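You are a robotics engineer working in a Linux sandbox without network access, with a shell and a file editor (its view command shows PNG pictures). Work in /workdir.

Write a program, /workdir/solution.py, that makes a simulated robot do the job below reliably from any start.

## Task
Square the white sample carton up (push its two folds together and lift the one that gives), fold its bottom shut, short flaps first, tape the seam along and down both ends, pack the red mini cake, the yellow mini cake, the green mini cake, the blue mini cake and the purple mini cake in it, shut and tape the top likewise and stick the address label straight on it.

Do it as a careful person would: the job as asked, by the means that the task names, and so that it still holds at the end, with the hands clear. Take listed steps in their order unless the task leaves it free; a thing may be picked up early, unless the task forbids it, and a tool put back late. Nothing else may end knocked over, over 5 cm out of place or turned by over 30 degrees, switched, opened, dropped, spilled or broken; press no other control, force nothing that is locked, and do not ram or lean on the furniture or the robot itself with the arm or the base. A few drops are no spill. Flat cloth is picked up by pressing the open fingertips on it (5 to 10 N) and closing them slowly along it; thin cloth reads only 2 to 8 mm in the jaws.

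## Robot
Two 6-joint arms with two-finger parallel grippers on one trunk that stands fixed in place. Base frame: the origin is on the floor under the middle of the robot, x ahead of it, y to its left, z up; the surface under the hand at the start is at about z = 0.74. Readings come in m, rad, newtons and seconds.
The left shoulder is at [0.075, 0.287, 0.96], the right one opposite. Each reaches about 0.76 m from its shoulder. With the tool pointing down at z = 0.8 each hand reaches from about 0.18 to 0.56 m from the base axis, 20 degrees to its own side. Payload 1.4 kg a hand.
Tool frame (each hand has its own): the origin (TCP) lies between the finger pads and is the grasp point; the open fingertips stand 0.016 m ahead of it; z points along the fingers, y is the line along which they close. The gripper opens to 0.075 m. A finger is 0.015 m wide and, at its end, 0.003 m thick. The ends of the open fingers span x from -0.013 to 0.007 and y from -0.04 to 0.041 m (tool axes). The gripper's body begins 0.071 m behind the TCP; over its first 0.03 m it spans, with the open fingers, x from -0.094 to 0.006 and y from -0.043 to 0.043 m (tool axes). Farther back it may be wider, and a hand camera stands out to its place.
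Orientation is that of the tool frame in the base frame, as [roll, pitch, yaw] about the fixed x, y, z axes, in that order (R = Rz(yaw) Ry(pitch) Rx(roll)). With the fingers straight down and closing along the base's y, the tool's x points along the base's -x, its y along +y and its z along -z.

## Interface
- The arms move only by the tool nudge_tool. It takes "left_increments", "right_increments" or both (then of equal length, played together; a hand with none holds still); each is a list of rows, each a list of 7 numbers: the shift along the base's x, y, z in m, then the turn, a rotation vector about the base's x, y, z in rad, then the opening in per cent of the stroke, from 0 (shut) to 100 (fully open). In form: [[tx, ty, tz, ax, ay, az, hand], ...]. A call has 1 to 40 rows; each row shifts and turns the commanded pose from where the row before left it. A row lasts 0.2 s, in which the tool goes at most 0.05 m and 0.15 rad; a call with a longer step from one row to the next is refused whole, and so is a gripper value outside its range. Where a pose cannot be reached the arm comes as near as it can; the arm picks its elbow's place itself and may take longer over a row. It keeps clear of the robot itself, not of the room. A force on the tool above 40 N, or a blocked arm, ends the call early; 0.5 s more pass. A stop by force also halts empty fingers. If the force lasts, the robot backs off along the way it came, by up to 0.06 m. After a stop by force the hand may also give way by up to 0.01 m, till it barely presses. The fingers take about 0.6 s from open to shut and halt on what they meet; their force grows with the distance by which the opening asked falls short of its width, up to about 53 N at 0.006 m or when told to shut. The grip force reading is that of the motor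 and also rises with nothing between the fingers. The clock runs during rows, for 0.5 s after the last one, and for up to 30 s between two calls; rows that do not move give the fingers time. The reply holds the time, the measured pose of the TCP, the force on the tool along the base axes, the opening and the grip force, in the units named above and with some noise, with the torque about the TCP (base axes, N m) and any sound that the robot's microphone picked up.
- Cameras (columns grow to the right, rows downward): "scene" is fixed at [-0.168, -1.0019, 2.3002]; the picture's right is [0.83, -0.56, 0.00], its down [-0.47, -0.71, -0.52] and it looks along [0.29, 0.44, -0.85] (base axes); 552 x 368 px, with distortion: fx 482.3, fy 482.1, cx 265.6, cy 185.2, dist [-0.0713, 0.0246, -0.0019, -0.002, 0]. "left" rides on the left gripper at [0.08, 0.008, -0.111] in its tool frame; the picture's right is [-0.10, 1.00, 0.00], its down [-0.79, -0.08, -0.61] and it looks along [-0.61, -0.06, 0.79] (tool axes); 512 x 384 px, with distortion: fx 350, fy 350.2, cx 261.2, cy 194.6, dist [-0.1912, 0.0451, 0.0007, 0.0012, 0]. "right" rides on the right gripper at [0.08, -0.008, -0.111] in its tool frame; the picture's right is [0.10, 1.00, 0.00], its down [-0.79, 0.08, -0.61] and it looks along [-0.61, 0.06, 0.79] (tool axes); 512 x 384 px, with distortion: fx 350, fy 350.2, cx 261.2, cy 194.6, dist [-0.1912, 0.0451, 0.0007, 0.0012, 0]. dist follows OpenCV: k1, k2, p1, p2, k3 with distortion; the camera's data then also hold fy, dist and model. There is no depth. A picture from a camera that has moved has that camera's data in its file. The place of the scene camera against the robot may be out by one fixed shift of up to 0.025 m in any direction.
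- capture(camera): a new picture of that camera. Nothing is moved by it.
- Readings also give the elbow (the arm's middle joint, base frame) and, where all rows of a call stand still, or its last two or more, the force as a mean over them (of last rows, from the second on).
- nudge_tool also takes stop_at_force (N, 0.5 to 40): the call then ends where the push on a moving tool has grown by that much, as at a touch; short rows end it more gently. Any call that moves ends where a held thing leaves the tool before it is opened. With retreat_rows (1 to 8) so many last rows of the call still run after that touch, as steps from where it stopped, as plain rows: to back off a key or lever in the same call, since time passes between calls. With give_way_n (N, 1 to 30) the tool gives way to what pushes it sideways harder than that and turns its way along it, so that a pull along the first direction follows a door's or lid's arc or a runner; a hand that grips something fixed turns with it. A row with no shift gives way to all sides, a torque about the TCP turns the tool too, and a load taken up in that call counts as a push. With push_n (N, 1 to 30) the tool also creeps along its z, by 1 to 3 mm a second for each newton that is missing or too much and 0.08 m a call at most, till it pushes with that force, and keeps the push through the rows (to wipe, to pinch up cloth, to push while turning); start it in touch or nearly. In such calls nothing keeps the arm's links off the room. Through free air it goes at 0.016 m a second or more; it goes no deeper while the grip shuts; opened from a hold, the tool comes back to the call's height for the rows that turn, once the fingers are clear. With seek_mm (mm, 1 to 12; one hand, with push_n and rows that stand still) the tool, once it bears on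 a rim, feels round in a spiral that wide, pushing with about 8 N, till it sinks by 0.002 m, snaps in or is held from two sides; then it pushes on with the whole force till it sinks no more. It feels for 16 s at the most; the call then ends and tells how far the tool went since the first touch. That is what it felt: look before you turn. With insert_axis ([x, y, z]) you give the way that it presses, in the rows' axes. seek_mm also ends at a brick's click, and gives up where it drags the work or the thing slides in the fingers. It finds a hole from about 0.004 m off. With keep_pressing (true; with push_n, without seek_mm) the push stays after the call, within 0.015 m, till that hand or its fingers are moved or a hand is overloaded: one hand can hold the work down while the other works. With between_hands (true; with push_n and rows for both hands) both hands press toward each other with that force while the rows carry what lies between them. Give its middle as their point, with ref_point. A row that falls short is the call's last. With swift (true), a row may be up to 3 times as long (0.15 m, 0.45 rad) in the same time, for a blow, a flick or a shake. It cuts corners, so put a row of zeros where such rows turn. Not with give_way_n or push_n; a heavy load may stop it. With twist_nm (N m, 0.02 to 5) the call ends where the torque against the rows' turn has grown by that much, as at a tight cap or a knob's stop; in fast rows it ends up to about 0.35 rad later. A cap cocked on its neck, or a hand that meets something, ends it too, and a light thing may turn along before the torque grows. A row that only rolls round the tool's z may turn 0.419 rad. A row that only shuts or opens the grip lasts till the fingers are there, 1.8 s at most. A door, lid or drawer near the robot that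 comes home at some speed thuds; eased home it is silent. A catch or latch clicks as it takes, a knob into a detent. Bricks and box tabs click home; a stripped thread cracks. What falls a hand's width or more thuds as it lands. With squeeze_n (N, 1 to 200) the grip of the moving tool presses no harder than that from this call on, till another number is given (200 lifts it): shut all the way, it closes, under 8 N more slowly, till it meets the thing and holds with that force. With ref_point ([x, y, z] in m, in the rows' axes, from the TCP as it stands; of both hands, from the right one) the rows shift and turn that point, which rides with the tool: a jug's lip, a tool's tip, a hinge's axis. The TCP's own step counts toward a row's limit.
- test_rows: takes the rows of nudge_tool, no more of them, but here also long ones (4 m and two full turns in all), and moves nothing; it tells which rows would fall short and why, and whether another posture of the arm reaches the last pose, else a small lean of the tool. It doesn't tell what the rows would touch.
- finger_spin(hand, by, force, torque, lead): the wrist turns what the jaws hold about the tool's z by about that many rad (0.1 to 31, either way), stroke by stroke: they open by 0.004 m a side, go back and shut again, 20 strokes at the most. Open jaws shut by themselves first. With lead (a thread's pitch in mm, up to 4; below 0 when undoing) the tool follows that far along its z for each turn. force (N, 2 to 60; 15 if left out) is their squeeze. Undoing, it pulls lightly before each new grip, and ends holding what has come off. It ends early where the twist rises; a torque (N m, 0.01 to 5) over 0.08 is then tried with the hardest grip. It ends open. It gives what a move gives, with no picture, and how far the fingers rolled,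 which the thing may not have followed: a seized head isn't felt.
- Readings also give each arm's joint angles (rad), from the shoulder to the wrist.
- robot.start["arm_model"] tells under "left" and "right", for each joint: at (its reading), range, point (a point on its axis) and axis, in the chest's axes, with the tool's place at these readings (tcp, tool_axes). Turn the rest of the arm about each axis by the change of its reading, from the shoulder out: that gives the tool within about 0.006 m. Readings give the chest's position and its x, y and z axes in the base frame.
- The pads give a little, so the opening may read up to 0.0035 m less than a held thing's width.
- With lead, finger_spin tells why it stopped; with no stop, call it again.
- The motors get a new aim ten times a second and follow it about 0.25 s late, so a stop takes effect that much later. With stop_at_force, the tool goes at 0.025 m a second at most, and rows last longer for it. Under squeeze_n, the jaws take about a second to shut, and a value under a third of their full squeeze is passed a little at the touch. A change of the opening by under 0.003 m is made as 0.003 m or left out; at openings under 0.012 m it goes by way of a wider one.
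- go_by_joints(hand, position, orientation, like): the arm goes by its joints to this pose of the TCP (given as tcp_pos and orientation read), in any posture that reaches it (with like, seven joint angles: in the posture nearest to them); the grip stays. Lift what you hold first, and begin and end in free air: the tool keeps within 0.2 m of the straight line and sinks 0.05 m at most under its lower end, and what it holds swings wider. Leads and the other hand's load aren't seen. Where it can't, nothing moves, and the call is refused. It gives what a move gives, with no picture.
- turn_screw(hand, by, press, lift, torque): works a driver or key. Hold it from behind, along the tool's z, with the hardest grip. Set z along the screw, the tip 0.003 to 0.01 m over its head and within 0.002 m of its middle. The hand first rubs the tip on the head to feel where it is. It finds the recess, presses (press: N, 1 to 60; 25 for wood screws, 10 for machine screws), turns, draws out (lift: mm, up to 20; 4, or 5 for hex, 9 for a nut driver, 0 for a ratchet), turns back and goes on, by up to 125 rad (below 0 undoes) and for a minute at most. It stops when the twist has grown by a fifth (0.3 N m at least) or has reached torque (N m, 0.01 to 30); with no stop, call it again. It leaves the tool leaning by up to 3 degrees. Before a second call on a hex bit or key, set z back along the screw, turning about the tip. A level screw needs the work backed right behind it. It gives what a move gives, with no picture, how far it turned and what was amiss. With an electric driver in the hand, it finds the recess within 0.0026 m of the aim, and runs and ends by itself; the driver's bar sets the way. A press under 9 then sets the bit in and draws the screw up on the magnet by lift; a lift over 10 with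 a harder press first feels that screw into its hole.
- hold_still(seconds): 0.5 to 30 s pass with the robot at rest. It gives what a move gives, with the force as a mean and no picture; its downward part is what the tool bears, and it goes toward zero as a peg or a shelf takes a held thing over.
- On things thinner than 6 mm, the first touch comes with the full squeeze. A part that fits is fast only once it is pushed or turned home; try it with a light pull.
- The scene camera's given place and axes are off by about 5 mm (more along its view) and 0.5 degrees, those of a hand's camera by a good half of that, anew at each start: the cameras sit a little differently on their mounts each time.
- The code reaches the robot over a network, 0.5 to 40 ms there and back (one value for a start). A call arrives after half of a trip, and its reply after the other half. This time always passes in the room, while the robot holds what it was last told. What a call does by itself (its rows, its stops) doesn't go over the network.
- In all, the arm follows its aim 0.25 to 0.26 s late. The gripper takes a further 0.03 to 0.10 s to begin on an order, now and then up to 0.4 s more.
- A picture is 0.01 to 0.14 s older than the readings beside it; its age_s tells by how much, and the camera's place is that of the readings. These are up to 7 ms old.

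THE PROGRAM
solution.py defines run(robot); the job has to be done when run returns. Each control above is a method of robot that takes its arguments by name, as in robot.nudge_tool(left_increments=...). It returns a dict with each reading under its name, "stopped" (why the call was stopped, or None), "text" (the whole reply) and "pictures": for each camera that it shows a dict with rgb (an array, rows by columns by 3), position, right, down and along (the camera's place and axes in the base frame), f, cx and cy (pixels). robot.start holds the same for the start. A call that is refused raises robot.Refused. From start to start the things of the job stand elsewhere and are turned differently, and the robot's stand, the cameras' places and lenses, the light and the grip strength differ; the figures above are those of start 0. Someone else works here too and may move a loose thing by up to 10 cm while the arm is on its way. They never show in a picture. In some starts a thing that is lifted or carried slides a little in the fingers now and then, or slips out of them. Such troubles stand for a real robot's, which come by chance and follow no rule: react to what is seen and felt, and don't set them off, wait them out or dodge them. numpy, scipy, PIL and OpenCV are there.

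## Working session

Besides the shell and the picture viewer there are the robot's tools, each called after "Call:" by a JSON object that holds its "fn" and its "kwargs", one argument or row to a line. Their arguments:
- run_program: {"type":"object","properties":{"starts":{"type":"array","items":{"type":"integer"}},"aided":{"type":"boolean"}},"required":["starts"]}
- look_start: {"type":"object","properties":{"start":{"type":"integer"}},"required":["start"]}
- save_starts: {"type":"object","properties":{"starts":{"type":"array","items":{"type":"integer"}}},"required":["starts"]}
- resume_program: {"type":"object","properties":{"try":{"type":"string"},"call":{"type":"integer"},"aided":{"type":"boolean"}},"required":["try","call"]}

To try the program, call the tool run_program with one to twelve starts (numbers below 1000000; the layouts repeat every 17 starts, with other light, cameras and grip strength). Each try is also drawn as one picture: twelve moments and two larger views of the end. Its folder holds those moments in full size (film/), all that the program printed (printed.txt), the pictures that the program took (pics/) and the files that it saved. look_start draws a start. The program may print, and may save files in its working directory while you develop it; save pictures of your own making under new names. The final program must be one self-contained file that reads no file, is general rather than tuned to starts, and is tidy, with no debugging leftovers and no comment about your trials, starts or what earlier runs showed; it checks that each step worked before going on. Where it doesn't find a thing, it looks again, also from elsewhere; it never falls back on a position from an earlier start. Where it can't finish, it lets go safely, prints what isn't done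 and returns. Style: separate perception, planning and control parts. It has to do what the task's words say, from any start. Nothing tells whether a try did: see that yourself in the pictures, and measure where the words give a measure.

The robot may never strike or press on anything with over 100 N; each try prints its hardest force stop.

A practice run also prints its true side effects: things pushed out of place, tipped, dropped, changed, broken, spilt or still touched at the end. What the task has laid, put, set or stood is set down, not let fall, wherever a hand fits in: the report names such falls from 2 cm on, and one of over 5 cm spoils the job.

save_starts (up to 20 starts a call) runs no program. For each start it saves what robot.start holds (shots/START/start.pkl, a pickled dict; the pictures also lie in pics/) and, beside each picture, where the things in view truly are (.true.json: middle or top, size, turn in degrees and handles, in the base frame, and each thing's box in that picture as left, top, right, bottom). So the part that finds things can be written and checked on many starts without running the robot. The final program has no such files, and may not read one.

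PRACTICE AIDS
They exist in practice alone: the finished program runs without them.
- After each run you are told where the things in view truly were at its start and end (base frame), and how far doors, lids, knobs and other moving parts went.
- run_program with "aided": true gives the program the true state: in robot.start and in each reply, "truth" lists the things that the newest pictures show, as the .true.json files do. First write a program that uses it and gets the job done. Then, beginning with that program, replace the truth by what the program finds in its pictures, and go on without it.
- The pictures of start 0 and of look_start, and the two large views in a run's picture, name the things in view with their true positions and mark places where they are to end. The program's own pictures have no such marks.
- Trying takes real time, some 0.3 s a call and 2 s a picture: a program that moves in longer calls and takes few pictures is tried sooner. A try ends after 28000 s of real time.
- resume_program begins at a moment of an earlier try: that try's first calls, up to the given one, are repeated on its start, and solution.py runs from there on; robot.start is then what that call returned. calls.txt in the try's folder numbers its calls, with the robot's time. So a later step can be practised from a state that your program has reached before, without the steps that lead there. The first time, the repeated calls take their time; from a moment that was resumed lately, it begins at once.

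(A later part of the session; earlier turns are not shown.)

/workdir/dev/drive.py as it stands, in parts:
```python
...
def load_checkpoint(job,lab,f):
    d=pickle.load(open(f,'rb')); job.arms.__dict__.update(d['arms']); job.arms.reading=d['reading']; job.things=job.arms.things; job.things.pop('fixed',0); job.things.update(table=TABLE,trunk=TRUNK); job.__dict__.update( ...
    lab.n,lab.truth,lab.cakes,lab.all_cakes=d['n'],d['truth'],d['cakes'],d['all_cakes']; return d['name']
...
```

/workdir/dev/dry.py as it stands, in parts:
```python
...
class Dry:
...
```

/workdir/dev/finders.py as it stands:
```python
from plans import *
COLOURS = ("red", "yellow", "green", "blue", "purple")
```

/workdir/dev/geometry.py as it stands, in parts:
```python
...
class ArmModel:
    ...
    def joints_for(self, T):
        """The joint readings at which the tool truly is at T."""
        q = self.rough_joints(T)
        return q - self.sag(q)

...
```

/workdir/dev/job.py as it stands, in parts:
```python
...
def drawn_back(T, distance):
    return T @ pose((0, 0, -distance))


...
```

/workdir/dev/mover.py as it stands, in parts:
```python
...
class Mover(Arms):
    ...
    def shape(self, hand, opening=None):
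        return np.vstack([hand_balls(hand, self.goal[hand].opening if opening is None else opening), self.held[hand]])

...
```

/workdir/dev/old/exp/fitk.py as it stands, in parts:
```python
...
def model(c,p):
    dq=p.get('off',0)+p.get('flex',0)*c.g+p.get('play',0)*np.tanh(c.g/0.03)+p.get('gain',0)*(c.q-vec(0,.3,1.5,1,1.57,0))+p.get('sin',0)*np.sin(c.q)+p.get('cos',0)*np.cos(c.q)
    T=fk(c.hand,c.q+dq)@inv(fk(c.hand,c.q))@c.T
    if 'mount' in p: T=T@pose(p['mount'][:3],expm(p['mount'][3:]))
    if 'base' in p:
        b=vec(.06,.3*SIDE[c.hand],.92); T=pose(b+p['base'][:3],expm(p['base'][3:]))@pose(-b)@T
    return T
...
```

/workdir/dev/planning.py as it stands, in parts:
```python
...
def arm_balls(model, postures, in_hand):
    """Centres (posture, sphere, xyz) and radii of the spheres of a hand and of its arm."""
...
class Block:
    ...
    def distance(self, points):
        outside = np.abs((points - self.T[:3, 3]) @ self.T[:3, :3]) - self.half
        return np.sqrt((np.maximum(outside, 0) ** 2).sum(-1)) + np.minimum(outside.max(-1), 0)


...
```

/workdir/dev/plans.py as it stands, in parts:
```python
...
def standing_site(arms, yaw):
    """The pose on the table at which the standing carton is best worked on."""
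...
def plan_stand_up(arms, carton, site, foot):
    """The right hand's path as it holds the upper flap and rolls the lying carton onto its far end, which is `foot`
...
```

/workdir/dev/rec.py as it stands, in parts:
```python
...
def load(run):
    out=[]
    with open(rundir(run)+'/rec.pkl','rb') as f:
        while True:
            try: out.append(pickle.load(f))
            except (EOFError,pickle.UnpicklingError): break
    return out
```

```bash
cd /workdir/dev; sed -n 250,482p job.py
```

```text
        outward = unit(heading(footing(flat)[1]) * np.cos(angle * DEG / 2) + EZ * np.sin(angle * DEG / 2))
        arms.travel({"left": raised(shifted(left, -0.01 * u), 0.04), "right": shifted(right, 0.04 * outward)}, 0)
        self.move({"left": [raised(left, 0.006), Step(left, -2 * EZ)], "right": [shifted(right, 0.016 * outward)]}, speed=0.06)
        arms.settle({"right": shifted(right, 0.016 * outward)}, 0.001)
        self.lead_fold(flat, (angle, 3), (angle, np.interp(angle, (20, 60, 90), (20, 9, 6))))

    def lean_over(self, flat, angle, seconds):
        """Lead the walls from their angle over to the other side and keep them there, so that they spring back square."""
        press = unit(-EZ - 0.22 * heading(footing(flat)[1]))
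        self.lead_fold(flat, *[stage for stage in ((45, 13), (55, 10), (65, 8), (78, 6)) if stage[0] > angle], (max(angle, 90), 6))
        self.move({"left": [fold_tool("left", flat, -0.16, 0.04), fold_tool("left", flat, -0.24, 0.12)],
                   "right": [Step(on_arc(flat, 94), 8 * press), Step(on_arc(flat, 98), 11 * press)]})
        self.go("right", *[Step(on_arc(flat, angle), 10 * press) for angle in (108, 116, 124, 132, 137)], speed=0.05)
        self.arms.rest(seconds)
        self.go("right", *[Step(on_arc(flat, angle), 2 * press) for angle in (125, 112, 100)], raised(on_arc(flat, 94), 0.008),
                raised(on_arc(flat, 94), 0.05), speed=0.06)
        self.see_carton(lying_carton(*footing(flat), 0, flat.flaps))

    def square(self):
        for seconds in (10, 10, 20):
            angle = 90 - self.carton.shear / DEG
            if angle < 12:
                self.buckle(self.carton, 0.007)
            else:
                self.meet_fold(self.carton, angle)
            self.lean_over(self.carton, angle, seconds)
            if abs(self.carton.shear) < 3 * DEG:
                break
        confirm(abs(self.carton.shear) < 12 * DEG, "the carton is not square")

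    def stand_up(self, foot):
        arms, carton = self.arms, self.carton
        meet, path, merit, standing = plan_stand_up(arms, carton, standing_site(arms, WORKING_YAW), foot)
        require(merit, "stand the carton up")
        arms.travel({"right": drawn_back(meet, 0.065)}, 0.05)
        self.arrive("right", meet, speed=0.06)
        self.go("right", Step(between(meet, path[0], 0.5), opening=0.02), Step(path[0], opening=0), rest=3, speed=0.05)
        confirm(0.0012 < arms.width("right") < 0.009, "the right hand has missed the flap")
        self.go("right", *[raised(T, -0.004 * (k >= 4)) for k, T in enumerate(path)][1:], speed=0.06, rest=1)
        arms.grip("right", 0.05)
        self.go("right", drawn_back(path[-1], 0.06), speed=0.08)
        self.see_carton(standing.folded({FAR_FLAP: -10 * DEG}))

    def lay_down(self):
        arms = self.arms
        site = standing_site(arms, TURNING_YAW)
        goal = pose((*site[:2, 3], self.carton.T[2, 3]), site[:3, :3])
        for _ in range(3):
            if separation(self.carton, self.carton.moved_to(goal)) > 0.03:
                self.drag(goal, {"left": (-0.07, 0.0, TOP + 0.002), "right": (0.07, 0.0, TOP + 0.002)}, 3)
        paths, merit, lying_down = plan_lay_down(arms, self.carton)
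        require(merit, "lay the carton down")
        inward = {hand: side * self.carton.T[:3, 0] for hand, side in SIDE.items()}
        arms.travel({hand: shifted(path[0], -0.035 * inward[hand]) for hand, path in paths.items()}, 0)
        near = {hand: shifted(path[0], -0.008 * inward[hand]) for hand, path in paths.items()}
        self.move({hand: [T] for hand, T in near.items()}, speed=0.05)
        arms.settle(near, 0.002)
        for hand in SIDE:
            arms.bias[hand] = arms.aimed(hand)[:3, 3] - near[hand][:3, 3]
        arms.track([{hand: [Step(path[k], 5 * inward[hand] + 0.5 * (0 < k < 4) * EZ)] for hand, path in paths.items()} for k in range(5)],
                   self.carton.T[:3, 1:3].T, speed=0.05)
        self.move({hand: [path[-1], shifted(path[-1], -0.035 * inward[hand])] for hand, path in paths.items()}, speed=0.05)
        self.see_carton(lying_down.other_end())

    # ---- flaps ---------------------------------------------------------------------
    def spread(self):
        arms, carton = self.arms, self.carton
        folds = plan_spread(arms, carton, -54)
        arms.travel({hand: fold.entry for hand, fold in folds.items()}, 0)
        self.move({hand: fold.steps(fold.angles[0], 0) + fold.steps(-8, -54, 2.5) for hand, fold in folds.items()}, speed=0.07, rest=1)
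        self.move({hand: fold.steps(-50, 5) + [fold.entry] for hand, fold in folds.items()}, speed=0.1)
        self.see_carton(carton.folded({key: -25 * DEG for key in LONG_FLAPS}))

    def fold_short_flaps(self):
        """The right flap is bent so far that it stays shut; the right hand is left holding the other one down."""
        arms, carton = self.arms, self.carton
        angles = (min(-20, min(carton.flaps[key] for key in SHORT_FLAPS) / DEG - 16), 0, 25, 50, 75, 100, 120, 140, 160)
        squeeze, fold = plan_squeeze(arms, carton, angles), Fold(carton, LEFT_FLAP, angles[:6], side=0.035)
        poses, merits = fold.choices(arms, "left", 0.6, also=(RIGHT_FLAP,))
        fold.path, merit = smoothest(poses, [kept_apart(arms, "left", choices, row, 0, arms.spheres("right", [squeeze[angle].T], STROKE))
                                             for choices, row, angle in zip(poses, merits, angles[:1] + angles)])
        require(merit, "fold the left flap")
        first = angles[0]
        arms.travel({"left": fold.entry, "right": shifted(squeeze[first].T, 0.015 * carton.T[:3, 0])},
                    {"left": 0, "right": squeeze[first].opening})
        self.move({"left": [fold.pose(first)], "right": [squeeze[first]]}, speed=0.08)
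        inward = Fold(carton, RIGHT_FLAP, angles).inward
        self.move({"left": [Step(fold.pose(angle), 3 * fold.inward(angle)) for angle in angles[1:6]],
                   "right": [Step(squeeze[angle].T, 3 * inward(angle), TIP, squeeze[angle].opening) for angle in angles[1:6]]}, speed=0.06)
        self.go("right", *[Step(squeeze[angle].T, 3 * inward(angle)[2] * EZ, TIP, squeeze[angle].opening) for angle in angles[6:]], speed=0.04, rest=3)
        self.go("right", *[squeeze[angle] for angle in (140, 120, 100, 75)], squeeze[50], speed=0.08)
        carton = self.see_carton(carton.folded({LEFT_FLAP: 95 * DEG, RIGHT_FLAP: 90 * DEG}), ["right"])
        confirm(carton.flaps[RIGHT_FLAP] > 80 * DEG and carton.flaps[LEFT_FLAP] > 70 * DEG, "the short flaps are not down")
        hold = Fold(carton, LEFT_FLAP, (50, 75, 97), side=-0.035)
        poses, merits = hold.choices(arms, "right", 0.6, alone=False)
        stages = [(carton.folded({NEAR_FLAP: angle}), NEAR_FLAP) for angle in (carton.flaps[NEAR_FLAP], 25 * DEG, 78 * DEG)]
        grip = plan_roll(arms, stages)
        rolling = arms.spheres("left", [c.flap(NEAR_FLAP) @ grip for c, _ in stages], 0.03)
        merits[-1] = np.minimum(kept_apart(arms, "right", poses[-1], merits[-1], 0, rolling),
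                                arms.merits("right", poses[-1], 0, ("carton",), stages[-1][0].blocks()))
        hold.path, merit = smoothest(poses, merits)
        require(merit, "hold the left flap")
        arms.travel({"right": hold.entry}, 0)
        self.go("right", hold.pose(75), Step(hold.pose(97), 3.5 * hold.inward(97)), speed=0.06)
        self.go("left", *fold.steps(95, 55), speed=0.08)
        self.roll(stages, grip)
        self.release_flap(stages[-1][0].flap(NEAR_FLAP, 40 * DEG) @ grip)
        self.go("right", *hold.steps(95, 50), speed=0.08)
        self.see_carton(carton.folded({NEAR_FLAP: 38 * DEG, LEFT_FLAP: 87 * DEG}))

    def roll(self, stages, grip):
        """The left hand takes a long flap and leads it, and the carton with it, through the stages."""
        poses = [carton.flap(key) @ grip for carton, key in stages]
        self.arms.travel({"left": drawn_back(poses[0], 0.05)}, 0.035)
        self.arrive("left", poses[0], speed=0.06)
        self.pinch("left", "a long flap")
        self.go("left", *[Step(between(a, b, part), -2 * EZ) for a, b in zip(poses, poses[1:]) for part in (0.5, 1)], speed=0.08, rest=1)
        self.things["carton"] = stages[-1][0]

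    def release_flap(self, T):
        self.go("left", T, Step(T, opening=0.022), drawn_back(T, 0.055), speed=0.08)

    def fold_long_flaps(self):
        """Bend the far flap, bring the carton to the taping site, and leave the left hand holding both flaps down."""
        arms, carton = self.arms, self.carton
        site = standing_site(arms, TAPING_YAW)
        there = carton.moved_to(pose((*site[:2, 3], carton.T[2, 3]), site[:3, :3]))
        stages = [(c.folded({FAR_FLAP: angle}), FAR_FLAP) for c, angle in (
            (carton, carton.flaps[FAR_FLAP]), (carton, 25 * DEG), (carton, 78 * DEG), (carton, 45 * DEG), (there, 42 * DEG))]
        arms.travel({"right": PARK["right"]})
        grip = plan_roll(arms, stages)
        self.roll(stages, grip)
        pinched = stages[-1][0].flap(FAR_FLAP) @ grip
        arms.settle({"left": pinched}, 0.004, 2)
        carton = self.see_carton(hands=["right"])
        push = Fold(carton, NEAR_FLAP, (carton.flaps[NEAR_FLAP] / DEG - 22, 45, 65, 90), 0.068, 0.02)
        push.path, merit = smoothest(*push.choices(arms, "right", 0.6, alone=False))
        require(merit, "push the near flap down")
        arms.travel({"right": push.entry}, 0)
        self.go("right", *push.steps(push.angles[0] + 15, 45, 1.5), *push.steps(50, 90, 3.5), Step(push.pose(90), -8 * EZ), speed=0.06)
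        self.release_flap(carton.flap(FAR_FLAP, 40 * DEG) @ grip)
        carton = self.things["carton"] = carton.folded({NEAR_FLAP: PI / 2, FAR_FLAP: 38 * DEG})
        hold, v = plan_press(arms, "left", carton, [(-0.075, 0)], STROKE, alone=False), carton.T[:3, 1]
        arms.travel({"left": shifted(hold, 0.025 * v + 0.075 * EZ)}, STROKE)
        self.go("left", shifted(hold, 0.02 * v + 0.05 * EZ), Step(raised(hold, 0.035), -3 * EZ), Step(hold, -10 * EZ), Step(hold, -18 * EZ), speed=0.04)
        self.go("right", push.pose(90), raised(push.pose(90), 0.05))
        carton = self.see_carton(carton.folded({FAR_FLAP: PI / 2, LEFT_FLAP: PI / 2, RIGHT_FLAP: PI / 2}), ["right"])
        confirm(min(carton.flaps[key] for key in LONG_FLAPS) > 80 * DEG, "the long flaps are not down")

    # ---- tape ----------------------------------------------------------------------
    def tape(self):
        arms, carton = self.arms, self.carton
        R = carton.T[:3, :3]
        raises, merit = plan_taping(arms, carton, TAPING_GRIP)
        require(merit, "tape the seam")
        self.take_gun(TAPING_GRIP, 0.06)
        grip = self.gun_grip
        roller = inv(grip)[:3, 3]

        def step(x, z, raise_by, fx=0.0, fz=0.0):
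            return Step(gun_upright(carton, x, z, raise_by) @ grip, R @ vec(fx, 0, fz), roller)

        def run(steps):
            for s in steps:
                pressing = R.T @ s.wrench[:3]
                arms.track([{"right": [s]}], R.T[np.abs(pressing) < 1.2], speed=0.05)

        steps = [step(x, z, raise_by, fx, fz) for (x, z, _, _, fx, fz), raise_by in zip(TAPE_PATH, raises)]
        cuts = [step(-WALL_RUN, TAPE_PATH[-1][1], raise_by, 3.5, 0) for raise_by in (42, 50, 56, 62)]
        beside = arms.spheres("right", [s.T for s in steps[HAND_OVER:] + cuts])
        hold = plan_press(arms, "left", carton, [(x, 0.066) for x in np.arange(-0.1, -0.01, 0.02)], 0, beside, "hold the carton")
        arms.travel({"right": steps[0].T}, speed=0.15, turn=0.5)
        run(steps[:HAND_OVER + 1])
        self.go("left", arms.aimed("left"), raised(arms.aimed("left"), 0.035))
        arms.travel({"left": raised(hold, 0.03)}, 0)
        self.go("left", hold, Step(hold, -16 * EZ), speed=0.06)
        run(steps[HAND_OVER + 1:])
        for cut in cuts:
            run([cut])
            if "snap" in str(arms.reading.get("heard")):
                break
        run([step(-WALL_RUN - 0.03, TAPE_PATH[-1][1] + 0.005, 45), step(-WALL_RUN - 0.03, TOP + 0.04, 55)])
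        self.go("left", hold, raised(hold, 0.03))
        arms.travel({"left": PARK["left"]})
        arms.travel({"right": raised(self.gun_rest.T @ grip, 0.06)}, speed=0.15, turn=0.5)
        self.put_gun_down(self.gun_rest)
        self.see_carton()

    # ---- cakes and label -----------------------------------------------------------
    def pack(self, name):
        arms, spot = self.arms, CAKE_SPOTS[COLOURS.index(name)]
        poses, setting = plan_packing(arms, name, self.carton, spot)
        if np.minimum(setting, cake_merits(arms, "right", name, self.things[name].T).max(1)).max() < min(0.03, setting.max() - 0.01):
            self.move_cake(name, self.carton.points(), ["left"], True)
        arms.travel({"left": PARK["left"]})
        tilt = best(range(len(poses)), np.minimum(setting, cake_merits(arms, "right", name, self.things[name].T).max(1)),
                    "pack the %s cake" % name, 0.1, -0.0002 * np.abs(CAKE_TILTS))
        self.pick_cake("right", name, tilt)
        self.set_cake_down("right", poses[tilt], 0.2, 0.066)
        self.things[name] = Cake(self.carton.T @ pose((*spot, CARD / 2 - SHORT_HEIGHT / 2)))

    def stick_label(self):
        arms, carton = self.arms, self.carton
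        arms.travel({"right": PARK["right"]})
        self.view_from(["left"], self.things["feeder"].T[:3, 3], 0.33)
        label = (self.things.update(feeder=find_feeder(self.pictures(["left"]), self.things["feeder"])) or self.things["feeder"]).T
        way = np.array([label, shifted(label, -0.04 * label[:3, 0]), label_on(carton, 0, 0.012, 12), label_on(carton, 0.07, 0.07, 20)])
        grip = best(LABEL_GRIPS, arms.merits("left", way[:, None] @ LABEL_GRIPS, 0.035, ("feeder", "carton"), ends=0).min(0), "take the label",
                    0.15, -0.001 * np.arange(len(LABEL_GRIPS)))
        arms.travel({"left": way[1] @ grip}, 0.035)
        self.arrive("left", label @ grip, speed=0.04)
        arms.grip("left", 0, 5)
        self.go("left", *[shifted(label @ grip, rise * EZ - back * label[:3, 0]) for rise, back in ((0.015, 0.005), (0.05, 0.03))], speed=0.025)
        self.go("left", shifted(label @ grip, 0.14 * EZ - 0.06 * label[:3, 0]), speed=0.06)
        arms.take("left", carried(inv(grip), balls((-0.03, 0, -0.015), (0.03, 0, -0.055), 0.04, 2)))
        arms.travel({"left": label_on(carton, 0, 0.1) @ grip}, speed=0.12, turn=0.4)
        self.arrive("left", label_on(carton, 0, 0.075, 5) @ grip, speed=0.05)
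        offset = (arms.aimed("left") - label_on(carton, 0, 0.075, 5) @ grip)[:3, 3]
        self.go("left", *[shifted(label_on(carton, 0, height, pitch) @ grip, offset) for height, pitch in ((0.04, 15), (0.012, 12))], speed=0.03)
        arms.take("left", NONE)
        dab = plan_press(arms, "right", carton, [(0.015, 0)], alone=False)
        arms.travel({"right": raised(dab, 0.05)}, 0)
        self.go("right", dab, Step(dab, -8 * EZ), speed=0.05)
        arms.grip("left", 0.014)
        self.go("left", label_on(carton, 0.05, 0.012, 12) @ grip, speed=0.02)
        self.go("left", label_on(carton, 0.07, 0.07, 20) @ grip)
        self.go("right", dab, raised(dab, 0.05))
        arms.travel({"left": PARK["left"]})
        for x in (0.028, -0.015, -0.055):
            dab = plan_press(arms, "right", carton, [(x, 0)], 0.04)
            arms.travel({"right": raised(dab, 0.04)}, 0.04)
            self.go("right", dab, Step(dab, -7 * EZ), dab, raised(dab, 0.04), speed=0.06)
        self.see_carton()
```

```bash
cd /workdir/dev; cat drive.py dry.py go.sh sl.sh trace.py stub.py finders.py layouts.py lab.py lab2.py rec.py mont.py crop.py
```

```text
"""dev driver: truth-backed finders, checkpoints, dry world"""
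import glob, time, copy
import job as J
from job import *
from lab import Lab, log, pickle, os, sys, traceback
from lab2 import true_carton
np.set_printoptions(precision=3,suppress=True,linewidth=200)
EDGE={3:.22,11:.33,15:.17,10:.25}
def relabel(c,guess):
    best=None
    for s in ((1,1,1),(1,-1,-1),(-1,1,-1),(-1,-1,1)):
        T=c.T@pose(R=np.diag(s).astype(float)); score=np.trace(T[:3,:3].T@guess.T[:3,:3])
        if best is None or score>best[0]: best=(score,Carton(T,{(e*s[2],a,d*s[a]):v for (e,a,d),v in c.flaps.items()},c.shear*s[2]))
    return best[1]
def truth_carton(truth):
    """frame with z toward the top end"""
    loc={'left':-EX,'right':EX,'front':EY,'back':-EY}
    shear=(90-truth.get('right wall',truth.get('left wall'))['now'])*DEG; best=None
    for sh in (shear,-shear):
        c=Carton(np.eye(4),None,sh); P=[];Q=[]
        for k,t in truth.items():
            w=k.split()
            if k=='carton': P.append(c.hinge(1,1,1)[:3,3]*vec(1,1,0)); Q.append(t['centre'])
            elif w[-1]=='flap':
                key=(1 if w[1]=='top' else -1,int(w[0] in('front','back')),int(loc[w[0]].sum())); P.append(c.hinge(*key)[:3,3]); Q.append(t['pivot']); c.flaps[key]=t['now']*DEG
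            elif w[-1]=='wall': P.append(c.hinge(1,int(w[0]=='back'),int(loc[w[0]].sum()))[:3,3]*vec(1,1,0)); Q.append(t['centre'])
        P,Q=np.array(P),np.array(Q); R,e=Rotation.align_vectors(Q-Q.mean(0),P-P.mean(0)); R=R.as_matrix(); c.T=pose(Q.mean(0)-R@P.mean(0),R)
        if best is None or e<best[0]: best=(e,c)
    return best[1],best[0]
def show(c):
    f=lambda e:' '.join('%d'%round(c.flaps[(e,)+k[1:]]/DEG) for k in (LEFT_FLAP,RIGHT_FLAP,NEAR_FLAP,FAR_FLAP))
    return 'at %s yaw %.1f z%s shear %.1f LRNF %s / %s'%(c.T[:3,3],azimuth(c.T[:3,0])/DEG,c.T[:3,2].round(2),c.shear/DEG,f(1),f(-1))
def cake_colours(views,cakes):
    hues=dict(red=0,yellow=25,green=52,blue=112,purple=142); S=np.zeros((len(cakes),5))
    for v in views:
        hsv=cv2.cvtColor(v.rgb,cv2.COLOR_RGB2HSV).astype(float)
        for i,t in enumerate(cakes):
            uv=v.project(np.array([vec(*t['centre'])+.016*heading(a)+.015*EZ for a in range(6)]))
            for u,w in uv[v.shows(uv)].astype(int):
                if hsv[w,u,1]>130 and hsv[w,u,2]>40: S[i]+=[abs(wrap(hsv[w,u,0]-h,180))<12 for h in hues.values()]
    from scipy.optimize import linear_sum_assignment
    return {COLOURS[j]:cakes[i] for i,j in zip(*linear_sum_assignment(-S))}
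class Truth:
    def __init__(s,lab,start): s.r=lab; s.start=start
    def keep(s,kind,views,expected,true,**k):
        pickle.dump(dict(kind=kind,views=views,expected=expected,true=true,n=s.r.n,**k),open('see_%03d_%s.pkl'%(s.r.n,kind),'wb'))
    def gun(s): t=s.r.truth['red tape gun']; return Gun.lying_at(t['centre'],t['yaw']*DEG)
    def feeder(s): t=s.r.truth['address label']; return Feeder(pose(t['centre'],rz((t['yaw']+90)*DEG)))
    def find_things(s,views,scene):
        c=truth_carton(s.r.truth)[0]; c=relabel(c,Carton(pose(R=lying(-PI/2)))); c=lying_carton(*footing(c),FLAT)
        d=dict(bench=Bench(on_table((EDGE[s.start],-.2)),.5),feeder=s.feeder(),gun=s.gun(),carton=c)
        d.update({k:Cake(on_table(t['centre'])) for k,t in cake_colours(views,list(s.r.all_cakes.values())).items()})
        s.keep('things',views+[scene],None,d); return d
    def find_carton(s,views,expected,arms):
        fresh={k:t for k,t in s.r.truth.items() if t['n']>s.r.n-len(views)}
        c,e=truth_carton({**{k:t for k,t in s.r.truth.items() if 'wall' in k and not any('wall' in f for f in fresh)},**fresh})
        for k,t in s.r.truth.items():
            w=k.split()
            if w[-1]=='flap': c.flaps[(1 if w[1]=='top' else -1,int(w[0] in('front','back')),1 if w[0] in('right','front') else -1)]=t['now']*DEG
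        c=relabel(c,expected); log('SEE',s.r.n,show(c),'off',(difference(expected.T,c.T)*np.r_[[1000]*3,[1/DEG]*3]).round(),'fit %.4f'%e)
        s.keep('carton',views,expected,c,arms=[arms.spheres(h,arms.where(h),arms.width(h)) for h in SIDE],things=dict(arms.things)); return c
    def find_cake(s,views,name,expected):
        t=min(s.r.cakes,key=lambda t:norm(t['centre']-expected.T[:3,3])); c=Cake(on_table(t['centre'])); log('CAKE',s.r.n,name,t['centre'],(c.T-expected.T)[:2,3])
        s.keep('cake',views,expected,c,name=name); return c
    def find_gun(s,views,expected): g=s.gun(); log('GUN',s.r.n,difference(expected.T,g.T)); s.keep('gun',views,expected,g); return g
    def find_feeder(s,views,expected): g=s.feeder(); s.keep('feeder',views,expected,g); return g
    def install(s):
        for n in dir(s):
            if n.startswith('find_'): setattr(J,n,getattr(s,n))
def steps():
    close=lambda end:[(end+'_spread',Job.spread),(end+'_short',Job.fold_short_flaps),(end+'_long',Job.fold_long_flaps),(end+'_tape',Job.tape)]
    return ([('survey',Job.survey),('room',Job.make_room),('square',Job.square),('stand',lambda j:j.stand_up(HEIGHT/2+FLAP)),('stage',Job.stage_gun)]+close('b')
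        +[('lay',Job.lay_down),('stand2',lambda j:j.stand_up(TOP))]+close('t')[:1]+[(c,lambda j,c=c:j.pack(c)) for c in COLOURS]+close('t')[1:]
        +[('label',Job.stick_label),('home',Job.return_gun)])
def checkpoint(job,lab,name,tag=''):
    a=job.arms; d={k:v for k,v in a.__dict__.items() if k not in('robot','reading')}
    pickle.dump(dict(name=name,arms=d,job={k:v for k,v in job.__dict__.items() if k not in('arms','things')},n=lab.n,truth=lab.truth,cakes=lab.cakes,all_cakes=lab.all_cakes,
        reading={k:v for k,v in a.reading.items() if k!='pictures'}),open('ck_%03d_%s%s.pkl'%(lab.n,name,tag),'wb'))
    log('CK',lab.n,name,'t=%.0f'%a.reading['time'])
def load_checkpoint(job,lab,f):
    d=pickle.load(open(f,'rb')); job.arms.__dict__.update(d['arms']); job.arms.reading=d['reading']; job.things=job.arms.things; job.things.pop('fixed',0); job.things.update(table=TABLE,trunk=TRUNK); job.__dict__.update(d['job']); job.last=d['name']
    lab.n,lab.truth,lab.cakes,lab.all_cakes=d['n'],d['truth'],d['cakes'],d['all_cakes']; return d['name']
def play(job,lab,after,until):
    todo=steps(); names=[n for n,_ in todo]
    for name,f in todo[names.index(after)+1 if after else 0:names.index(until)+1 if until else None]:
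        f(job); checkpoint(job,lab,name); job.last=name
def run(robot,ck=None,until=None):
    lab=Lab(robot); start=int(os.getcwd().split('start')[-1]); Truth(lab,start%17).install()
    if ck:
        class S: start=pickle.load(open(ck,'rb'))['reading']
        job=Job(S); job.arms.robot=lab; after=load_checkpoint(job,lab,ck)
    else: job,after=Job(lab),None
    try: play(job,lab,after,until)
    except Exception as e:
        log(traceback.format_exc()); print('FAILED',lab.n,e)
        checkpoint(job,lab,getattr(job,'last',after),'_failed')
        for c in ('scene','left','right'): job.arms.look(c)
        log('END',show(relabel(truth_carton(lab.truth)[0],job.carton)))
"""dry run of the job against an ideal robot and world: python dry.py LAYOUT|CHECKPOINT [until] [noise]"""
from drive import *
import drive, lab
class Dry:
    class Refused(Exception): pass
    def __init__(s,start):
        s.r={k:v for k,v in start.items() if k!='truth'}; s.r['pictures']=pickle.load(open('/workdir/shots/3/start.pkl','rb'))['pictures']; s.start=s.r; s.t=0; s.n=0
        s.T={h:forward(h,np.delete(s.r[h+'_joint angles'],2)) for h in SIDE}; s.truth={}; s.cakes=[]; s.all_cakes={}
    def reply(s):
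        r=dict(s.r); r['stopped']=None; r['text']=''; r['time']=s.t; s.n+=1
        for h in SIDE:
            r[h+'_joint angles']=np.insert(inverse(h,s.T[h]),2,0); r[h+'_tcp_pos']=s.T[h][:3,3]; r[h+'_orientation']=Rotation.from_matrix(s.T[h][:3,:3]).as_euler('xyz')
        return r
    def nudge_tool(s,**k):
        n=0
        for h in SIDE:
            for row in k.get(h+'_increments',[]):
                assert norm(row[:3])<=.05 and norm(row[3:6])<=.15, row
                s.T[h]=moved(s.T[h],np.array(row[:6]))
            n=max(n,len(k.get(h+'_increments',[])))
        s.t+=n*.2+.5; return s.reply()
    def go_by_joints(s,hand,position,orientation,like=None):
        s.T[hand]=pose(position,Rotation.from_euler('xyz',orientation).as_matrix()); s.t+=2; return s.reply()
    def hold_still(s,seconds): s.t+=seconds; return s.reply()
    def capture(s,camera): return s.reply()
def dry(what,until=None,noise=0.,seed=0,verbose=True):
    os.makedirs('/workdir/tmp/dry',exist_ok=True); os.chdir('/workdir/tmp/dry'); rnd=np.random.default_rng(seed)
    def jitter(c):
        if not noise: return c
        return c.moved_to(turned(shifted(c.T,np.r_[rnd.normal(0,noise*.01,2),0]),rz(rnd.normal(0,noise*3*DEG)),c.T[:3,3]))
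    J.find_carton=lambda views,expected,arms: jitter(expected)
    J.find_cake=lambda views,name,expected: expected
    J.find_gun=J.find_feeder=lambda views,expected: expected
    J.confirm=lambda *a: None
    low=[]
    def require(merit,what):
        if merit<.1: low.append('%s %.2f'%(what,merit))
    import search, plans
    J.require=search.require=plans.require=require
    Arms.where=lambda s,h: s.aimed(h) if h in s.goal else s.model[h].true_pose(s.joints(h))
    if isinstance(what,str):
        d=Dry(pickle.load(open(what,'rb'))['reading']); job=Job(d); after=load_checkpoint(job,d,what); d.T=dict(job.arms.aim)
    else:
        d=Dry(pickle.load(open('/workdir/shots/3/start.pkl','rb'))); job=Job(d); job.things.update(what); after='survey'; job.arms.swing({h:[PARK[h]] for h in SIDE})
    todo=steps(); names=[n for n,_ in todo]; out=[]
    for name,f in todo[names.index(after)+1:names.index(until)+1 if until else None]:
        t,c=d.t,time.time(); del low[:]
        try: f(job)
        except Exception as e:
            if verbose: traceback.print_exc()
            out.append('%s FAILED %s %s'%(name,e,low)); print(out[-1]) if verbose else 0; break
        if low: out.append('%s: %s'%(name,'; '.join(low)))
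        if verbose: print('%-9s %4.0fs cpu %.1f %s'%(name,d.t-t,time.time()-c,'; '.join(low)),flush=True)
    return job,out,d.t
def layout(s):
    f=glob.glob('/workdir/runs/*_start%d/see_*_things.pkl'%s)
    if f: return pickle.load(open(sorted(f)[-1],'rb'))['true']
    from rec import load
    class L: truth={}; all_cakes={}; n=0
    for x in load('6_%d'%s):
        for t in x[3].get('truth',[]):
            if t['name']=='mini cake': L.all_cakes[tuple(t['centre'])]=t
            else: L.truth[t['name'].replace('white sample ','').replace('carton ','')]=t
    views,scene,_=pickle.load(open(glob.glob('/workdir/runs/006_start%d/survey.pkl'%s)[0],'rb')); T=Truth(L,s); T.keep=lambda *a:0
    return T.find_things(views,scene)
if __name__=='__main__':
    a=sys.argv[1:]+[None]*3
    job,_,t=dry(layout(int(a[0])) if a[0].isdigit() else a[0],a[1] if a[1]!='-' else None,float(a[2] or 0)); print('total %.0f s'%t)
#!/bin/bash
# go.sh [checkpoint-glob] [until]: write the dev stub
ck=None; [ -n "$1" ] && [ "$1" != - ] && ck="'$(ls /workdir/runs/$1 | tail -1)'"
un=None; [ -n "$2" ] && un="'$2'"
printf "import sys\nsys.path.insert(0,'/workdir/dev')\nimport drive\ndef run(robot): drive.run(robot,$ck,$un)\n" > /workdir/solution.py; tail -1 /workdir/solution.py
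#!/bin/bash
# short log
sed 's/array//g; s/np.float64//g; s/kw=[0-9.]* //; s/rw=[0-9.]* //; s/  */ /g; s/\[ /[/g; s/(\[/[/g; s/\])/]/g' /workdir/runs/$(printf %03d $1)_start${2:-*}/log.txt | cut -c1-${3:-190}
"""python trace.py RUN_START first last : per-call tips and true carton"""
from drive import *
from rec import load, rundir
run,a,b=sys.argv[1],int(sys.argv[2]),int(sys.argv[3])
cks=sorted(glob.glob(rundir(run)+'/ck_*.pkl') or glob.glob('/workdir/runs/*_start%s/ck_*survey.pkl'%run.split('_')[1])); d=pickle.load(open(cks[-1],'rb')); M=d['arms']['model']
guess=None; tr={}
for m in M.values(): m.load=(0.,vec(0,0,0))
for n,name,kw,r in load(run):
    now={t['name'].replace('white sample ','').replace('carton ',''):t for t in r.get('truth',[])}; tr.update(now)
    if not a<=n<=b or name not in('nudge_tool','hold_still'): continue
    s=''
    try:
        c,e=truth_carton({**{k:t for k,t in tr.items() if k=='left wall' and not any(f in now for f in('left wall','right wall'))},**now})
        for k,t in tr.items():
            w=k.split()
            if w[-1]=='flap': c.flaps[(1 if w[1]=='top' else -1,int(w[0] in('front','back')),1 if w[0] in('right','front') else -1)]=t['now']*DEG
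        if guess is None: guess=Carton(pose(R=lying(-PI/2) if abs(c.T[2,2])<.7 else rz(-PI/2)))
        guess=c=relabel(c,guess); s=show(c).replace('at ','')+(' x^%.0f'%(np.arcsin(c.T[2,0])/DEG))
    except Exception as e: pass
    out='%d %s %s'%(n,' '.join('%s%s%s w%.0f'%(h[0],'*' if h+'_increments' in kw else '',(tf(M[h].true_pose(np.delete(r[h+'_joint angles'],2)),TIP)*1000).round().astype(int),1000*r[h+'_grip_width']) for h in SIDE),s)
    print(' '.join((out+' '+str(r['stopped'] or '')+' '+str(r.get('heard') or '')).split()).replace('[ ','[').replace(' ]',']'))
from lab2 import *
class R0: start=pickle.load(open('/workdir/shots/3/start.pkl','rb'))
arms=Mover(R0)
def att(T):
    z=T[:3,2]; a=azimuth(z); p=np.arcsin(-z[2]); R=(rz(a)@ry(p-PI/2)@FINGERS_DOWN).T@T[:3,:3]
    return tuple(round(x/DEG) for x in (a,p,azimuth(R[:,0])))
def carried(T,b): return np.c_[tf(T,b[:,:3]),b[:,3]]
from plans import *
COLOURS = ("red", "yellow", "green", "blue", "purple")
from lab import *
import glob
def truth(s):
    d={}; cakes={}
    for f in glob.glob(f'/workdir/shots/{s}/pics/*.true.json'):
        j=json.load(open(f)); j=j if isinstance(j,list) else j.get('things',j)
        for t in j:
            if t['name']=='mini cake': cakes[tuple(t['centre'])]=t
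            else: d[t['name'].replace('white sample ','').replace('carton ','')]=t
    return d,list(cakes.values())
if __name__=='__main__':
  ims=[]
  for s in range(17):
    st=pickle.load(open(f'/workdir/shots/{s}/start.pkl','rb')); v=View(st['pictures']['scene'])
    step=.004; g=plane_grid(pose((0,0,.745)),(0,1.0),(-.9,.5),step); im=v.sample(v.rgb,v.project(g)).copy()
    px=lambda p:(int((p[1]+.9)/step),int(p[0]/step))
    d,ck=truth(s)
    for k in np.arange(0,1,.1): cv2.line(im,px((k,-.9)),px((k,-.87)),(0,0,0)); cv2.line(im,px((k,-.01)),px((k,.01)),(0,0,0))
    for n in ('label feeder','red tape gun','carton'):
        if n in d:
            t=d[n]; a=heading(t['yaw']*DEG); b=cross(EZ,a); c=vec(*t['centre']); L,W=t['size'][:2]
            if n=='carton': c=c+.085*a; L,W=.41,.27
            cv2.polylines(im,[np.array([px(c+i*L/2*a+j*W/2*b) for i,j in ((1,1),(1,-1),(-1,-1),(-1,1))])],1,(255,0,255))
    for t in ck: cv2.circle(im,px(t['centre']),7,(0,0,255))
    for y in (.3,-.3): cv2.circle(im,px((.06,y)),5,(0,255,0),-1)
    im=im[::-1,::-1,::-1].copy(); cv2.putText(im,str(s),(3,16),0,.6,(0,255,255),2); ims.append(im)
  ims+=[ims[0]*0]*3
  cv2.imwrite('../tmp/m.png',np.vstack([np.hstack(ims[i:i+5]) for i in range(0,20,5)]))
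"""dev harness: recording, truth, checkpoints"""
import pickle, json, os, sys, traceback
from survey import *
from rec import Rec, rundir, load
np.set_printoptions(precision=3,suppress=True,linewidth=200)
LOG=[None]
def log(*a):
    if LOG[0] is None: LOG[0]=open('log.txt','w')
    print(*a,file=LOG[0],flush=True)
class Lab(Rec):
    def __init__(s,robot):
        s.truth={}; s.cakes=[]; s.all_cakes={}; super().__init__(robot)
    def dump(s,name,kw,r):
        super().dump(name,kw,r)
        for l in r.get('text','').split('\n'):
            if l and not l.startswith(('left_','right_','time','chest','taken','stops so far')) and 'joints allow' not in l: log('TEXT',s.n,l)
        ck=[t for t in r.get('truth',[]) if t['name']=='mini cake']
        if ck: s.cakes=ck
        s.all_cakes.update({tuple(np.round(t['centre'],2)):t for t in ck})
        for t in r.get('truth',[]): t['n']=s.n
        if r.get('heard'): log('HEARD',s.n,r['heard'])
        s.now={t['name'].replace('white sample ','').replace('carton ',''):t for t in r.get('truth',[])}
        s.truth.update(s.now)
    def angles(s):
        return ' '.join('%s=%.1f'%(''.join(w[0] if w!='back' else 'k' for w in k.split()),t['now']) for k,t in sorted(s.now.items()) if 'now' in t and (t['now']!=0 or 'wall' in k))
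    def state(s):
        c=s.now.get('carton',{})
        return '[%d] %s %s yaw %s tilt %s'%(s.n,s.angles(),c.get('centre'),c.get('yaw'),c.get('tilt'))
def save(name,arms,**extra):
    r=arms.robot
    pickle.dump(dict(n=r.n,model=arms.model,aim=arms.aim,goal=arms.goal,truth=r.truth,cakes=r.cakes,reading={k:v for k,v in arms.reading.items() if k!='pictures'},extra=extra),open('ck_%s.pkl'%name,'wb'))
    print('ck',name,r.n); log('ck',name,r.n)
def restore(robot,run,name):
    r=Lab(robot)
    if name=='survey':
        a=Arms(r); v,sc,m=pickle.load(open(rundir(run)+'/survey.pkl','rb')); a.aim={h:forward(h,PARK[h]) for h in SIDE}; a.adopt(m); r.n=51
        for _,_,_,x in load(run)[:53]:
            r.truth.update({t['name'].replace('white sample ','').replace('carton ',''):t for t in x.get('truth',[])})
        return r,a,{}
    d=pickle.load(open(rundir(run)+'/ck_%s.pkl'%name,'rb'))
    class Stub: start=d['reading']
    a=Arms(Stub); a.robot=r; a.model,a.aim,a.goal=d['model'],d['aim'],d['goal']; r.n=d['n']; r.truth={**d['truth'],**r.truth}; r.cakes=d['cakes']
    return r,a,d['extra']
def tip(T): return tf(T,TIP)
def camera_pose(arms,hand,eye,target,up):
    """tool pose that puts the camera at eye looking at target"""
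    s=SIDE[hand]; C=pose((.08,.008*s,-.111),frame(vec(-.61,-.06*s,.79),x=vec(-.1*s,1,0)))
    return pose(eye,frame(np.asarray(target)-eye,y=up))@inv(C)
def aim_camera(arms,hand,eye,target):
    c=[camera_pose(arms,hand,np.asarray(eye,float),np.asarray(target,float),expm(unit(np.asarray(target)-eye)*a)@vec(.3,.2,1)) for a in np.arange(0,6.28,.2)]
    T=max(c,key=arms.model[hand].margin); return T,arms.model[hand].margin(T)
def shot(arms,hand,eye,target,views):
    T,m=aim_camera(arms,hand,eye,target)
    if m<.02: log('no view',eye,m); return
    arms.jump(hand,arms.model[hand].joints_for(T)); arms.rest(); views.append(arms.look(hand)); pickle.dump(views,open('views.pkl','wb'))
from lab import *
from mover import *
def mover(robot,run,name):
    r,a,extra=restore(robot,run,name)
    a.__class__=Mover; a.things=extra.get('things') or {"fixed": TRUNK + [TABLE]}; a.held=extra.get('held') or {hand: np.zeros((0, 4)) for hand in SIDE}
    if 'things' not in extra:
        import layouts
        _,cakes=layouts.truth(int(run.split('_')[1]))
        for k,c in enumerate(cakes): a.things['cake%d'%k]=[upright_block(c['centre'],(.025,.025),.04)]
        x=r.truth['label feeder']; a.things['feeder']=[upright_block(x['centre'],(.06,.085),.078,x['yaw']*DEG)]
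        x=r.truth['red tape gun']; a.things['gun']=[upright_block(x['centre'],(.155,.063),.06,x['yaw']*DEG)]
    return r,a,extra
def keep(name,arms,**extra): save(name,arms,things=arms.things,held=arms.held,**extra)
def true_carton(r):
    """frame with z toward the top end; flaps' angles"""
    n=r.now; P=[];Q=[]
    loc={'left':-EX,'right':EX,'front':EY,'back':-EY}
    for k,t in n.items():
        w=k.split()
        if k=='carton': P.append(EY*(.085+.00175)); Q.append(t['centre'])
        elif w[-1]=='flap':
            ax=w[0] in('front','back'); P.append(loc[w[0]]*(.08675 if ax else .12175)+EZ*(1 if w[1]=='top' else -1)*(.0505 if ax else .047)); Q.append(t['pivot'])
        elif w[-1]=='wall': P.append(loc[w[0]]*((.085 if w[0]=='back' else .12)+.00175)); Q.append(t['centre'])
    P,Q=np.array(P),np.array(Q); R=Rotation.align_vectors(Q-Q.mean(0),P-P.mean(0))[0].as_matrix()
    c=Carton(pose(Q.mean(0)-R@P.mean(0),R))
    for k,t in r.truth.items():
        w=k.split()
        if w[-1]=='flap': c.flaps[(1 if w[1]=='top' else -1,int(w[0] in('front','back')),int(loc[w[0]].sum()))]=t['now']*DEG
    return c
def upended(c,up=EZ):
    """same carton with z up and x to the right"""
    sz=1 if c.T[:3,2]@up>0 else -1; sx=1 if c.T[1,0]<0 else -1; s=(sx,sx*sz,sz)
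    return Carton(c.T@pose(R=np.diag(s).astype(float)),{(e*sz,a,d*s[a]):v for (e,a,d),v in c.flaps.items()})
def cstate(r):
    c=true_carton(r); return '[%d] %s c=%s yaw %.0f z=%s'%(r.n,r.angles(),c.T[:3,3],azimuth(c.T[:3,0])/DEG,c.T[:3,2].round(2))
def why(arms,hand,poses,opening=None,without=(),touching=None):
    m=arms.model[hand]; qs=[m.joints_for(T) for T in poses]
    Q=np.array(qs); M=np.minimum(Q-JOINT_LOW,JOINT_HIGH-Q); M[:,2]=np.minimum(M[:,2],.6*(Q[:,2]-ELBOW_STRAIGHT-.2))
    k,j=np.unravel_index(M.argmin(),M.shape); out='J%d@%d %.2f(q=%.2f)'%(j+1,k,M.min(),Q[k,j])
    C,R=arm_balls(m,Q,arms.shape(hand,opening)[6:]); worst=[]
    for name,t in arms.things.items():
        if name in without: continue
        D=np.min([b.distance(C)-R for b in (t.blocks() if hasattr(t,'blocks') else t)],0); k,j=np.unravel_index(D.argmin(),D.shape); worst.append((D.min(),name,k,j+6))
    if touching:
        D=np.array([np.min([b.distance(C[k])-R for b in bl],0) for k,bl in enumerate(touching)]); k,j=np.unravel_index(D.argmin(),D.shape); worst.append((D.min(),'touch',k,j+6))
    return out+' '+' '.join('%s@%d ball%d %.0fmm'%(n,k,j,1000*d) for d,n,k,j in sorted(worst)[:2])
import pickle, numpy as np, os
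class Rec:
    """dev wrapper: records all calls"""
    def __init__(s,robot):
        s.r=robot; s.start=robot.start; s.Refused=robot.Refused; s.n=0
        s.f=open('rec.pkl','wb'); s.dump('start',{},robot.start)
    def dump(s,name,kw,r):
        pickle.dump((s.n,name,kw,r),s.f); s.f.flush()
    def __getattr__(s,name):
        def f(**kw):
            s.n+=1
            r=getattr(s.r,name)(**kw); s.dump(name,kw,r); return r
        return f
def rundir(run):
    import glob
    run=str(run); a,_,b=run.partition('_')
    return sorted(glob.glob(f'/workdir/runs/{int(a):03d}_'+(f'start{b}' if b else '*')))[0]
def load(run):
    out=[]
    with open(rundir(run)+'/rec.pkl','rb') as f:
        while True:
            try: out.append(pickle.load(f))
            except (EOFError,pickle.UnpicklingError): break
    return out
import sys,glob,cv2,numpy as np
# usage: mont.py run pattern cols scale [first last]
from rec import rundir; run=rundir(sys.argv[1])
fs=sorted(glob.glob(run+'/'+sys.argv[2]+'.png')); cols=int(sys.argv[3]); sc=float(sys.argv[4])
if len(sys.argv)>5: fs=fs[int(sys.argv[5]):(int(sys.argv[6]) if len(sys.argv)>6 else None)]
ims=[]
for f in fs:
    im=cv2.imread(f); im=cv2.resize(im,None,fx=sc,fy=sc,interpolation=cv2.INTER_AREA if sc<1 else cv2.INTER_CUBIC)
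    cv2.putText(im,f.split('/')[-1][:-4],(3,14),0,0.5,(0,255,255),1); ims.append(im)
H=max(i.shape[0] for i in ims);W=max(i.shape[1] for i in ims)
ims=[np.pad(i,((0,H-i.shape[0]),(0,W-i.shape[1]),(0,0))) for i in ims]
while len(ims)%cols: ims.append(np.zeros_like(ims[0]))
cv2.imwrite('/workdir/tmp/m.png',np.vstack([np.hstack(ims[i:i+cols]) for i in range(0,len(ims),cols)]))
print(len(fs))
import sys,glob,cv2,numpy as np
from rec import rundir
# crop.py run x0 y0 x1 y1 scale cols names...
run=rundir(sys.argv[1]); x0,y0,x1,y1=map(int,sys.argv[2:6]); sc=float(sys.argv[6]); cols=int(sys.argv[7]); ims=[]
for n in sys.argv[8:]:
    for f in sorted(glob.glob(run+'/pics/'+n+'*.png')):
        im=cv2.resize(cv2.imread(f)[y0:y1,x0:x1],None,fx=sc,fy=sc,interpolation=cv2.INTER_CUBIC); cv2.putText(im,f.split('/')[-1][:-4],(3,14),0,0.5,(0,255,255),1); ims.append(im)
while len(ims)%cols: ims.append(np.zeros_like(ims[0]))
cv2.imwrite('/workdir/tmp/m.png',np.vstack([np.hstack(ims[i:i+cols]) for i in range(0,len(ims),cols)]))
```

```bash
cd /workdir/dev; ./sl.sh 46 3 | tail -30; cat > /tmp/a.py <<'E'
import sys; sys.path.insert(0,'/workdir/dev')
from dry import *
f=glob.glob('/workdir/runs/046_start3/ck_159_square.pkl')[0]
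d=Dry(pickle.load(open(f,'rb'))['reading']); job=Job(d); load_checkpoint(job,d,f); arms=job.arms
meet,path,merit,st=plan_stand_up(arms,job.carton,standing_site(arms,WORKING_YAW),HEIGHT/2+FLAP)
print(merit); print(meet); 
for T in [drawn_back(meet,.065),meet]+path:
    q=arms.model['right'].joints_for(T); C,R=arm_balls(arms.model['right'],q,arms.shape('right',.05))
    D=np.array([b.distance(C[0])-R for b in TRUNK]); k,j=np.unravel_index(D.argmin(),D.shape)
    print(T[:3,3],T[:3,2],q,D.min().round(3),k,j,C[0][j])
from rec import load
for n,name,kw,r in load('46_3'):
    if n==160: print(r['text'])
E
python /tmp/a.py
```

```text
SEE 128 at [0.375 -0.205 0.828] yaw -88.1 z[-1. -0.03 0. ] shear -3.0 LRNF 0 0 0 0 / 0 0 0 0 off [4. 7. -0. -0. 0. -1.] fit 0.0016
SEE 144 at [0.375 -0.205 0.828] yaw -89.5 z[-1. -0.01 0. ] shear -3.7 LRNF 0 0 0 0 / 0 0 0 0 off [-0. 4. -0. -0. 0. -1.] fit 0.0016
SEE 159 at [0.374 -0.205 0.828] yaw -91.0 z[-1. 0.02 0. ] shear -3.7 LRNF 0 0 0 0 / 1 0 0 0 off [-1. 6. -0. -0. 0. -1.] fit 0.0014
CK 159 square t=246
TEXT 160 right hand out of reach, approached as far as the arm can: row 6 (row 6: the arm would meet the robot's body; short by 0.009 m and 0.052 rad)
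Traceback (most recent call last):
 File "/workdir/dev/drive.py", line 93, in run
 try: play(job,lab,after,until)
 ~~~~^^^^^^^^^^^^^^^^^^^^^
 File "/workdir/dev/drive.py", line 86, in play
 f(job); checkpoint(job,lab,name); job.last=name
 ~^^^^^
 File "/workdir/dev/drive.py", line 72, in <lambda>
 return [('survey',Job.survey),('room',Job.make_room),('square',Job.square),('stand',lambda j:j.stand_up(HEIGHT/2+FLAP)),('stage',Job.stage_gun)]+close('b')
 ~~~~~~~~~~^^^^^^^^^^^^^^^
 File "/workdir/dev/job.py", line 284, in stand_up
 arms.travel({"right": drawn_back(meet, 0.065)}, 0.05)
 ~~~~~~~~~~~^^^^^^^^^^^^^^^^^^^^^^^^^^^^^^^^^^^^^^^^^^
 File "/workdir/dev/mover.py", line 78, in travel
 raise Failure("an arm was stopped on its way: %s" % stop)
geometry.Failure: an arm was stopped on its way: out of reach

CK 160 square t=248
END at [0.374 -0.205 0.828] yaw -91.0 z[-1. 0.02 -0. ] shear -3.7 LRNF 0 0 0 0 / 1 0 0 0
0.32157842721215957
[[-0.017 -0.5    0.866  0.259]
 [-1.     0.008 -0.015 -0.197]
 [ 0.    -0.866 -0.5    0.915]
 [ 0.     0.     0.     1.   ]]
[ 0.203 -0.196  0.948] [ 0.866 -0.015 -0.5  ] [ 1.553 -0.387  2.577  0.962  2.624 -0.018] -0.016 1 29 [ 0.06  -0.084  1.031]
[ 0.259 -0.197  0.915] [ 0.866 -0.015 -0.5  ] [ 1.206 -0.411  2.783  0.256  2.531 -0.631] 0.029 0 14 [ 0.17  -0.183  0.937]
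[ 0.267 -0.197  0.948] [ 0.866 -0.015 -0.5  ] [ 1.155 -0.5    2.691  0.378  2.504 -0.703] 0.055 1 29 [ 0.146 -0.1    1.068]
[ 0.271 -0.213  0.991] [ 0.766  0.007 -0.643] [ 0.988 -0.615  2.467  0.72   2.27  -0.815] 0.09 1 29 [ 0.173 -0.124  1.136]
[ 0.278 -0.227  1.021] [ 0.707  0.025 -0.707] [ 0.841 -0.628  2.316  0.864  2.117 -0.945] 0.117 1 23 [ 0.149 -0.187  1.149]
[ 0.294 -0.237  1.044] [ 0.573  0.035 -0.819] [ 0.632 -0.498  2.083  1.041  1.897 -1.099] 0.132 0 38 [ 0.021 -0.329  1.07 ]
[ 0.314 -0.245  1.055] [ 0.421  0.037 -0.906] [ 0.478 -0.317  1.86   1.207  1.745 -1.227] 0.142 0 38 [ 0.037 -0.314  1.08 ]
[ 0.361 -0.24   1.051] [ 0.421  0.037 -0.906] [ 0.406 -0.159  1.764  1.135  1.717 -1.294] 0.147 0 38 [ 0.055 -0.304  1.085]
[ 0.408 -0.236  1.037] [ 0.421  0.037 -0.906] [ 0.358 -0.005  1.68   1.059  1.698 -1.339] 0.149 0 38 [ 0.074 -0.297  1.087]
[ 0.45  -0.233  1.015] [ 0.421  0.037 -0.906] [ 0.324  0.143  1.609  0.977  1.684 -1.37 ] 0.148 0 38 [ 0.092 -0.291  1.086]
[ 0.488 -0.229  0.986] [ 0.421  0.037 -0.906] [ 0.301  0.283  1.556  0.888  1.675 -1.391] 0.145 0 38 [ 0.11  -0.287  1.083]
time: 247.7
left_tcp_pos: [0.3032, -0.0237, 1.0272]
left_orientation: [-2.428, -0.047, 2.993]
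left_contact_force: [1.2, 0.8, -0.3]
left_torque: [0.02, -0.05, 0.01]
left_grip_width: 0.0749
left_grip_force: 0.0
left_joint angles: [0.627, 0.323, 0.0, 1.45, 1.025, 0.93, 0.613]
left_elbow: [0.144, 0.239, 1.2099]
right_tcp_pos: [0.2121, -0.2003, 0.9601]
right_orientation: [-2.136, -0.061, -1.593]
right_contact_force: [-1.4, 4.4, 2.4]
right_torque: [-0.19, 0.18, -0.13]
right_grip_width: 0.0497
right_grip_force: 0.0
right_joint angles: [1.485, -0.424, 0.0, 2.559, 0.972, 2.576, -0.115]
right_elbow: [0.0521, -0.3881, 1.2011]
right hand out of reach, approached as far as the arm can: row 6 (row 6: the arm would meet the robot's body; short by 0.009 m and 0.052 rad)
right joints allow a turn about the tool's z of: [0.0, -1.745]
chest position: [0.0, -0.0001, 0.96]
chest axes: [[1.0, 0.0, 0.0], [0.0, 1.0, 0.0], [0.0, 0.0, 1.0]]
```

```bash
cd /workdir; ls runs/046_start3 runs/046_start3/film | head -60; grep -l "robot's body" runs/*/log.txt | head -20
```

```text
runs/046_start3:
calls.txt
ck_159_square.pkl
ck_160_square_failed.pkl
film
film.png
log.txt
pics
printed.txt
rec.pkl
see_128_carton.pkl
see_144_carton.pkl
see_159_carton.pkl
solution.py

runs/046_start3/film:
00_0s.png
01_16s.png
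02_34s.png
03_59s.png
04_77s.png
05_94s.png
06_111s.png
07_131s.png
08_161s.png
09_194s.png
10_237s.png
11_248s.png
runs/026_start3/log.txt
runs/029_start3/log.txt
runs/046_start3/log.txt
```

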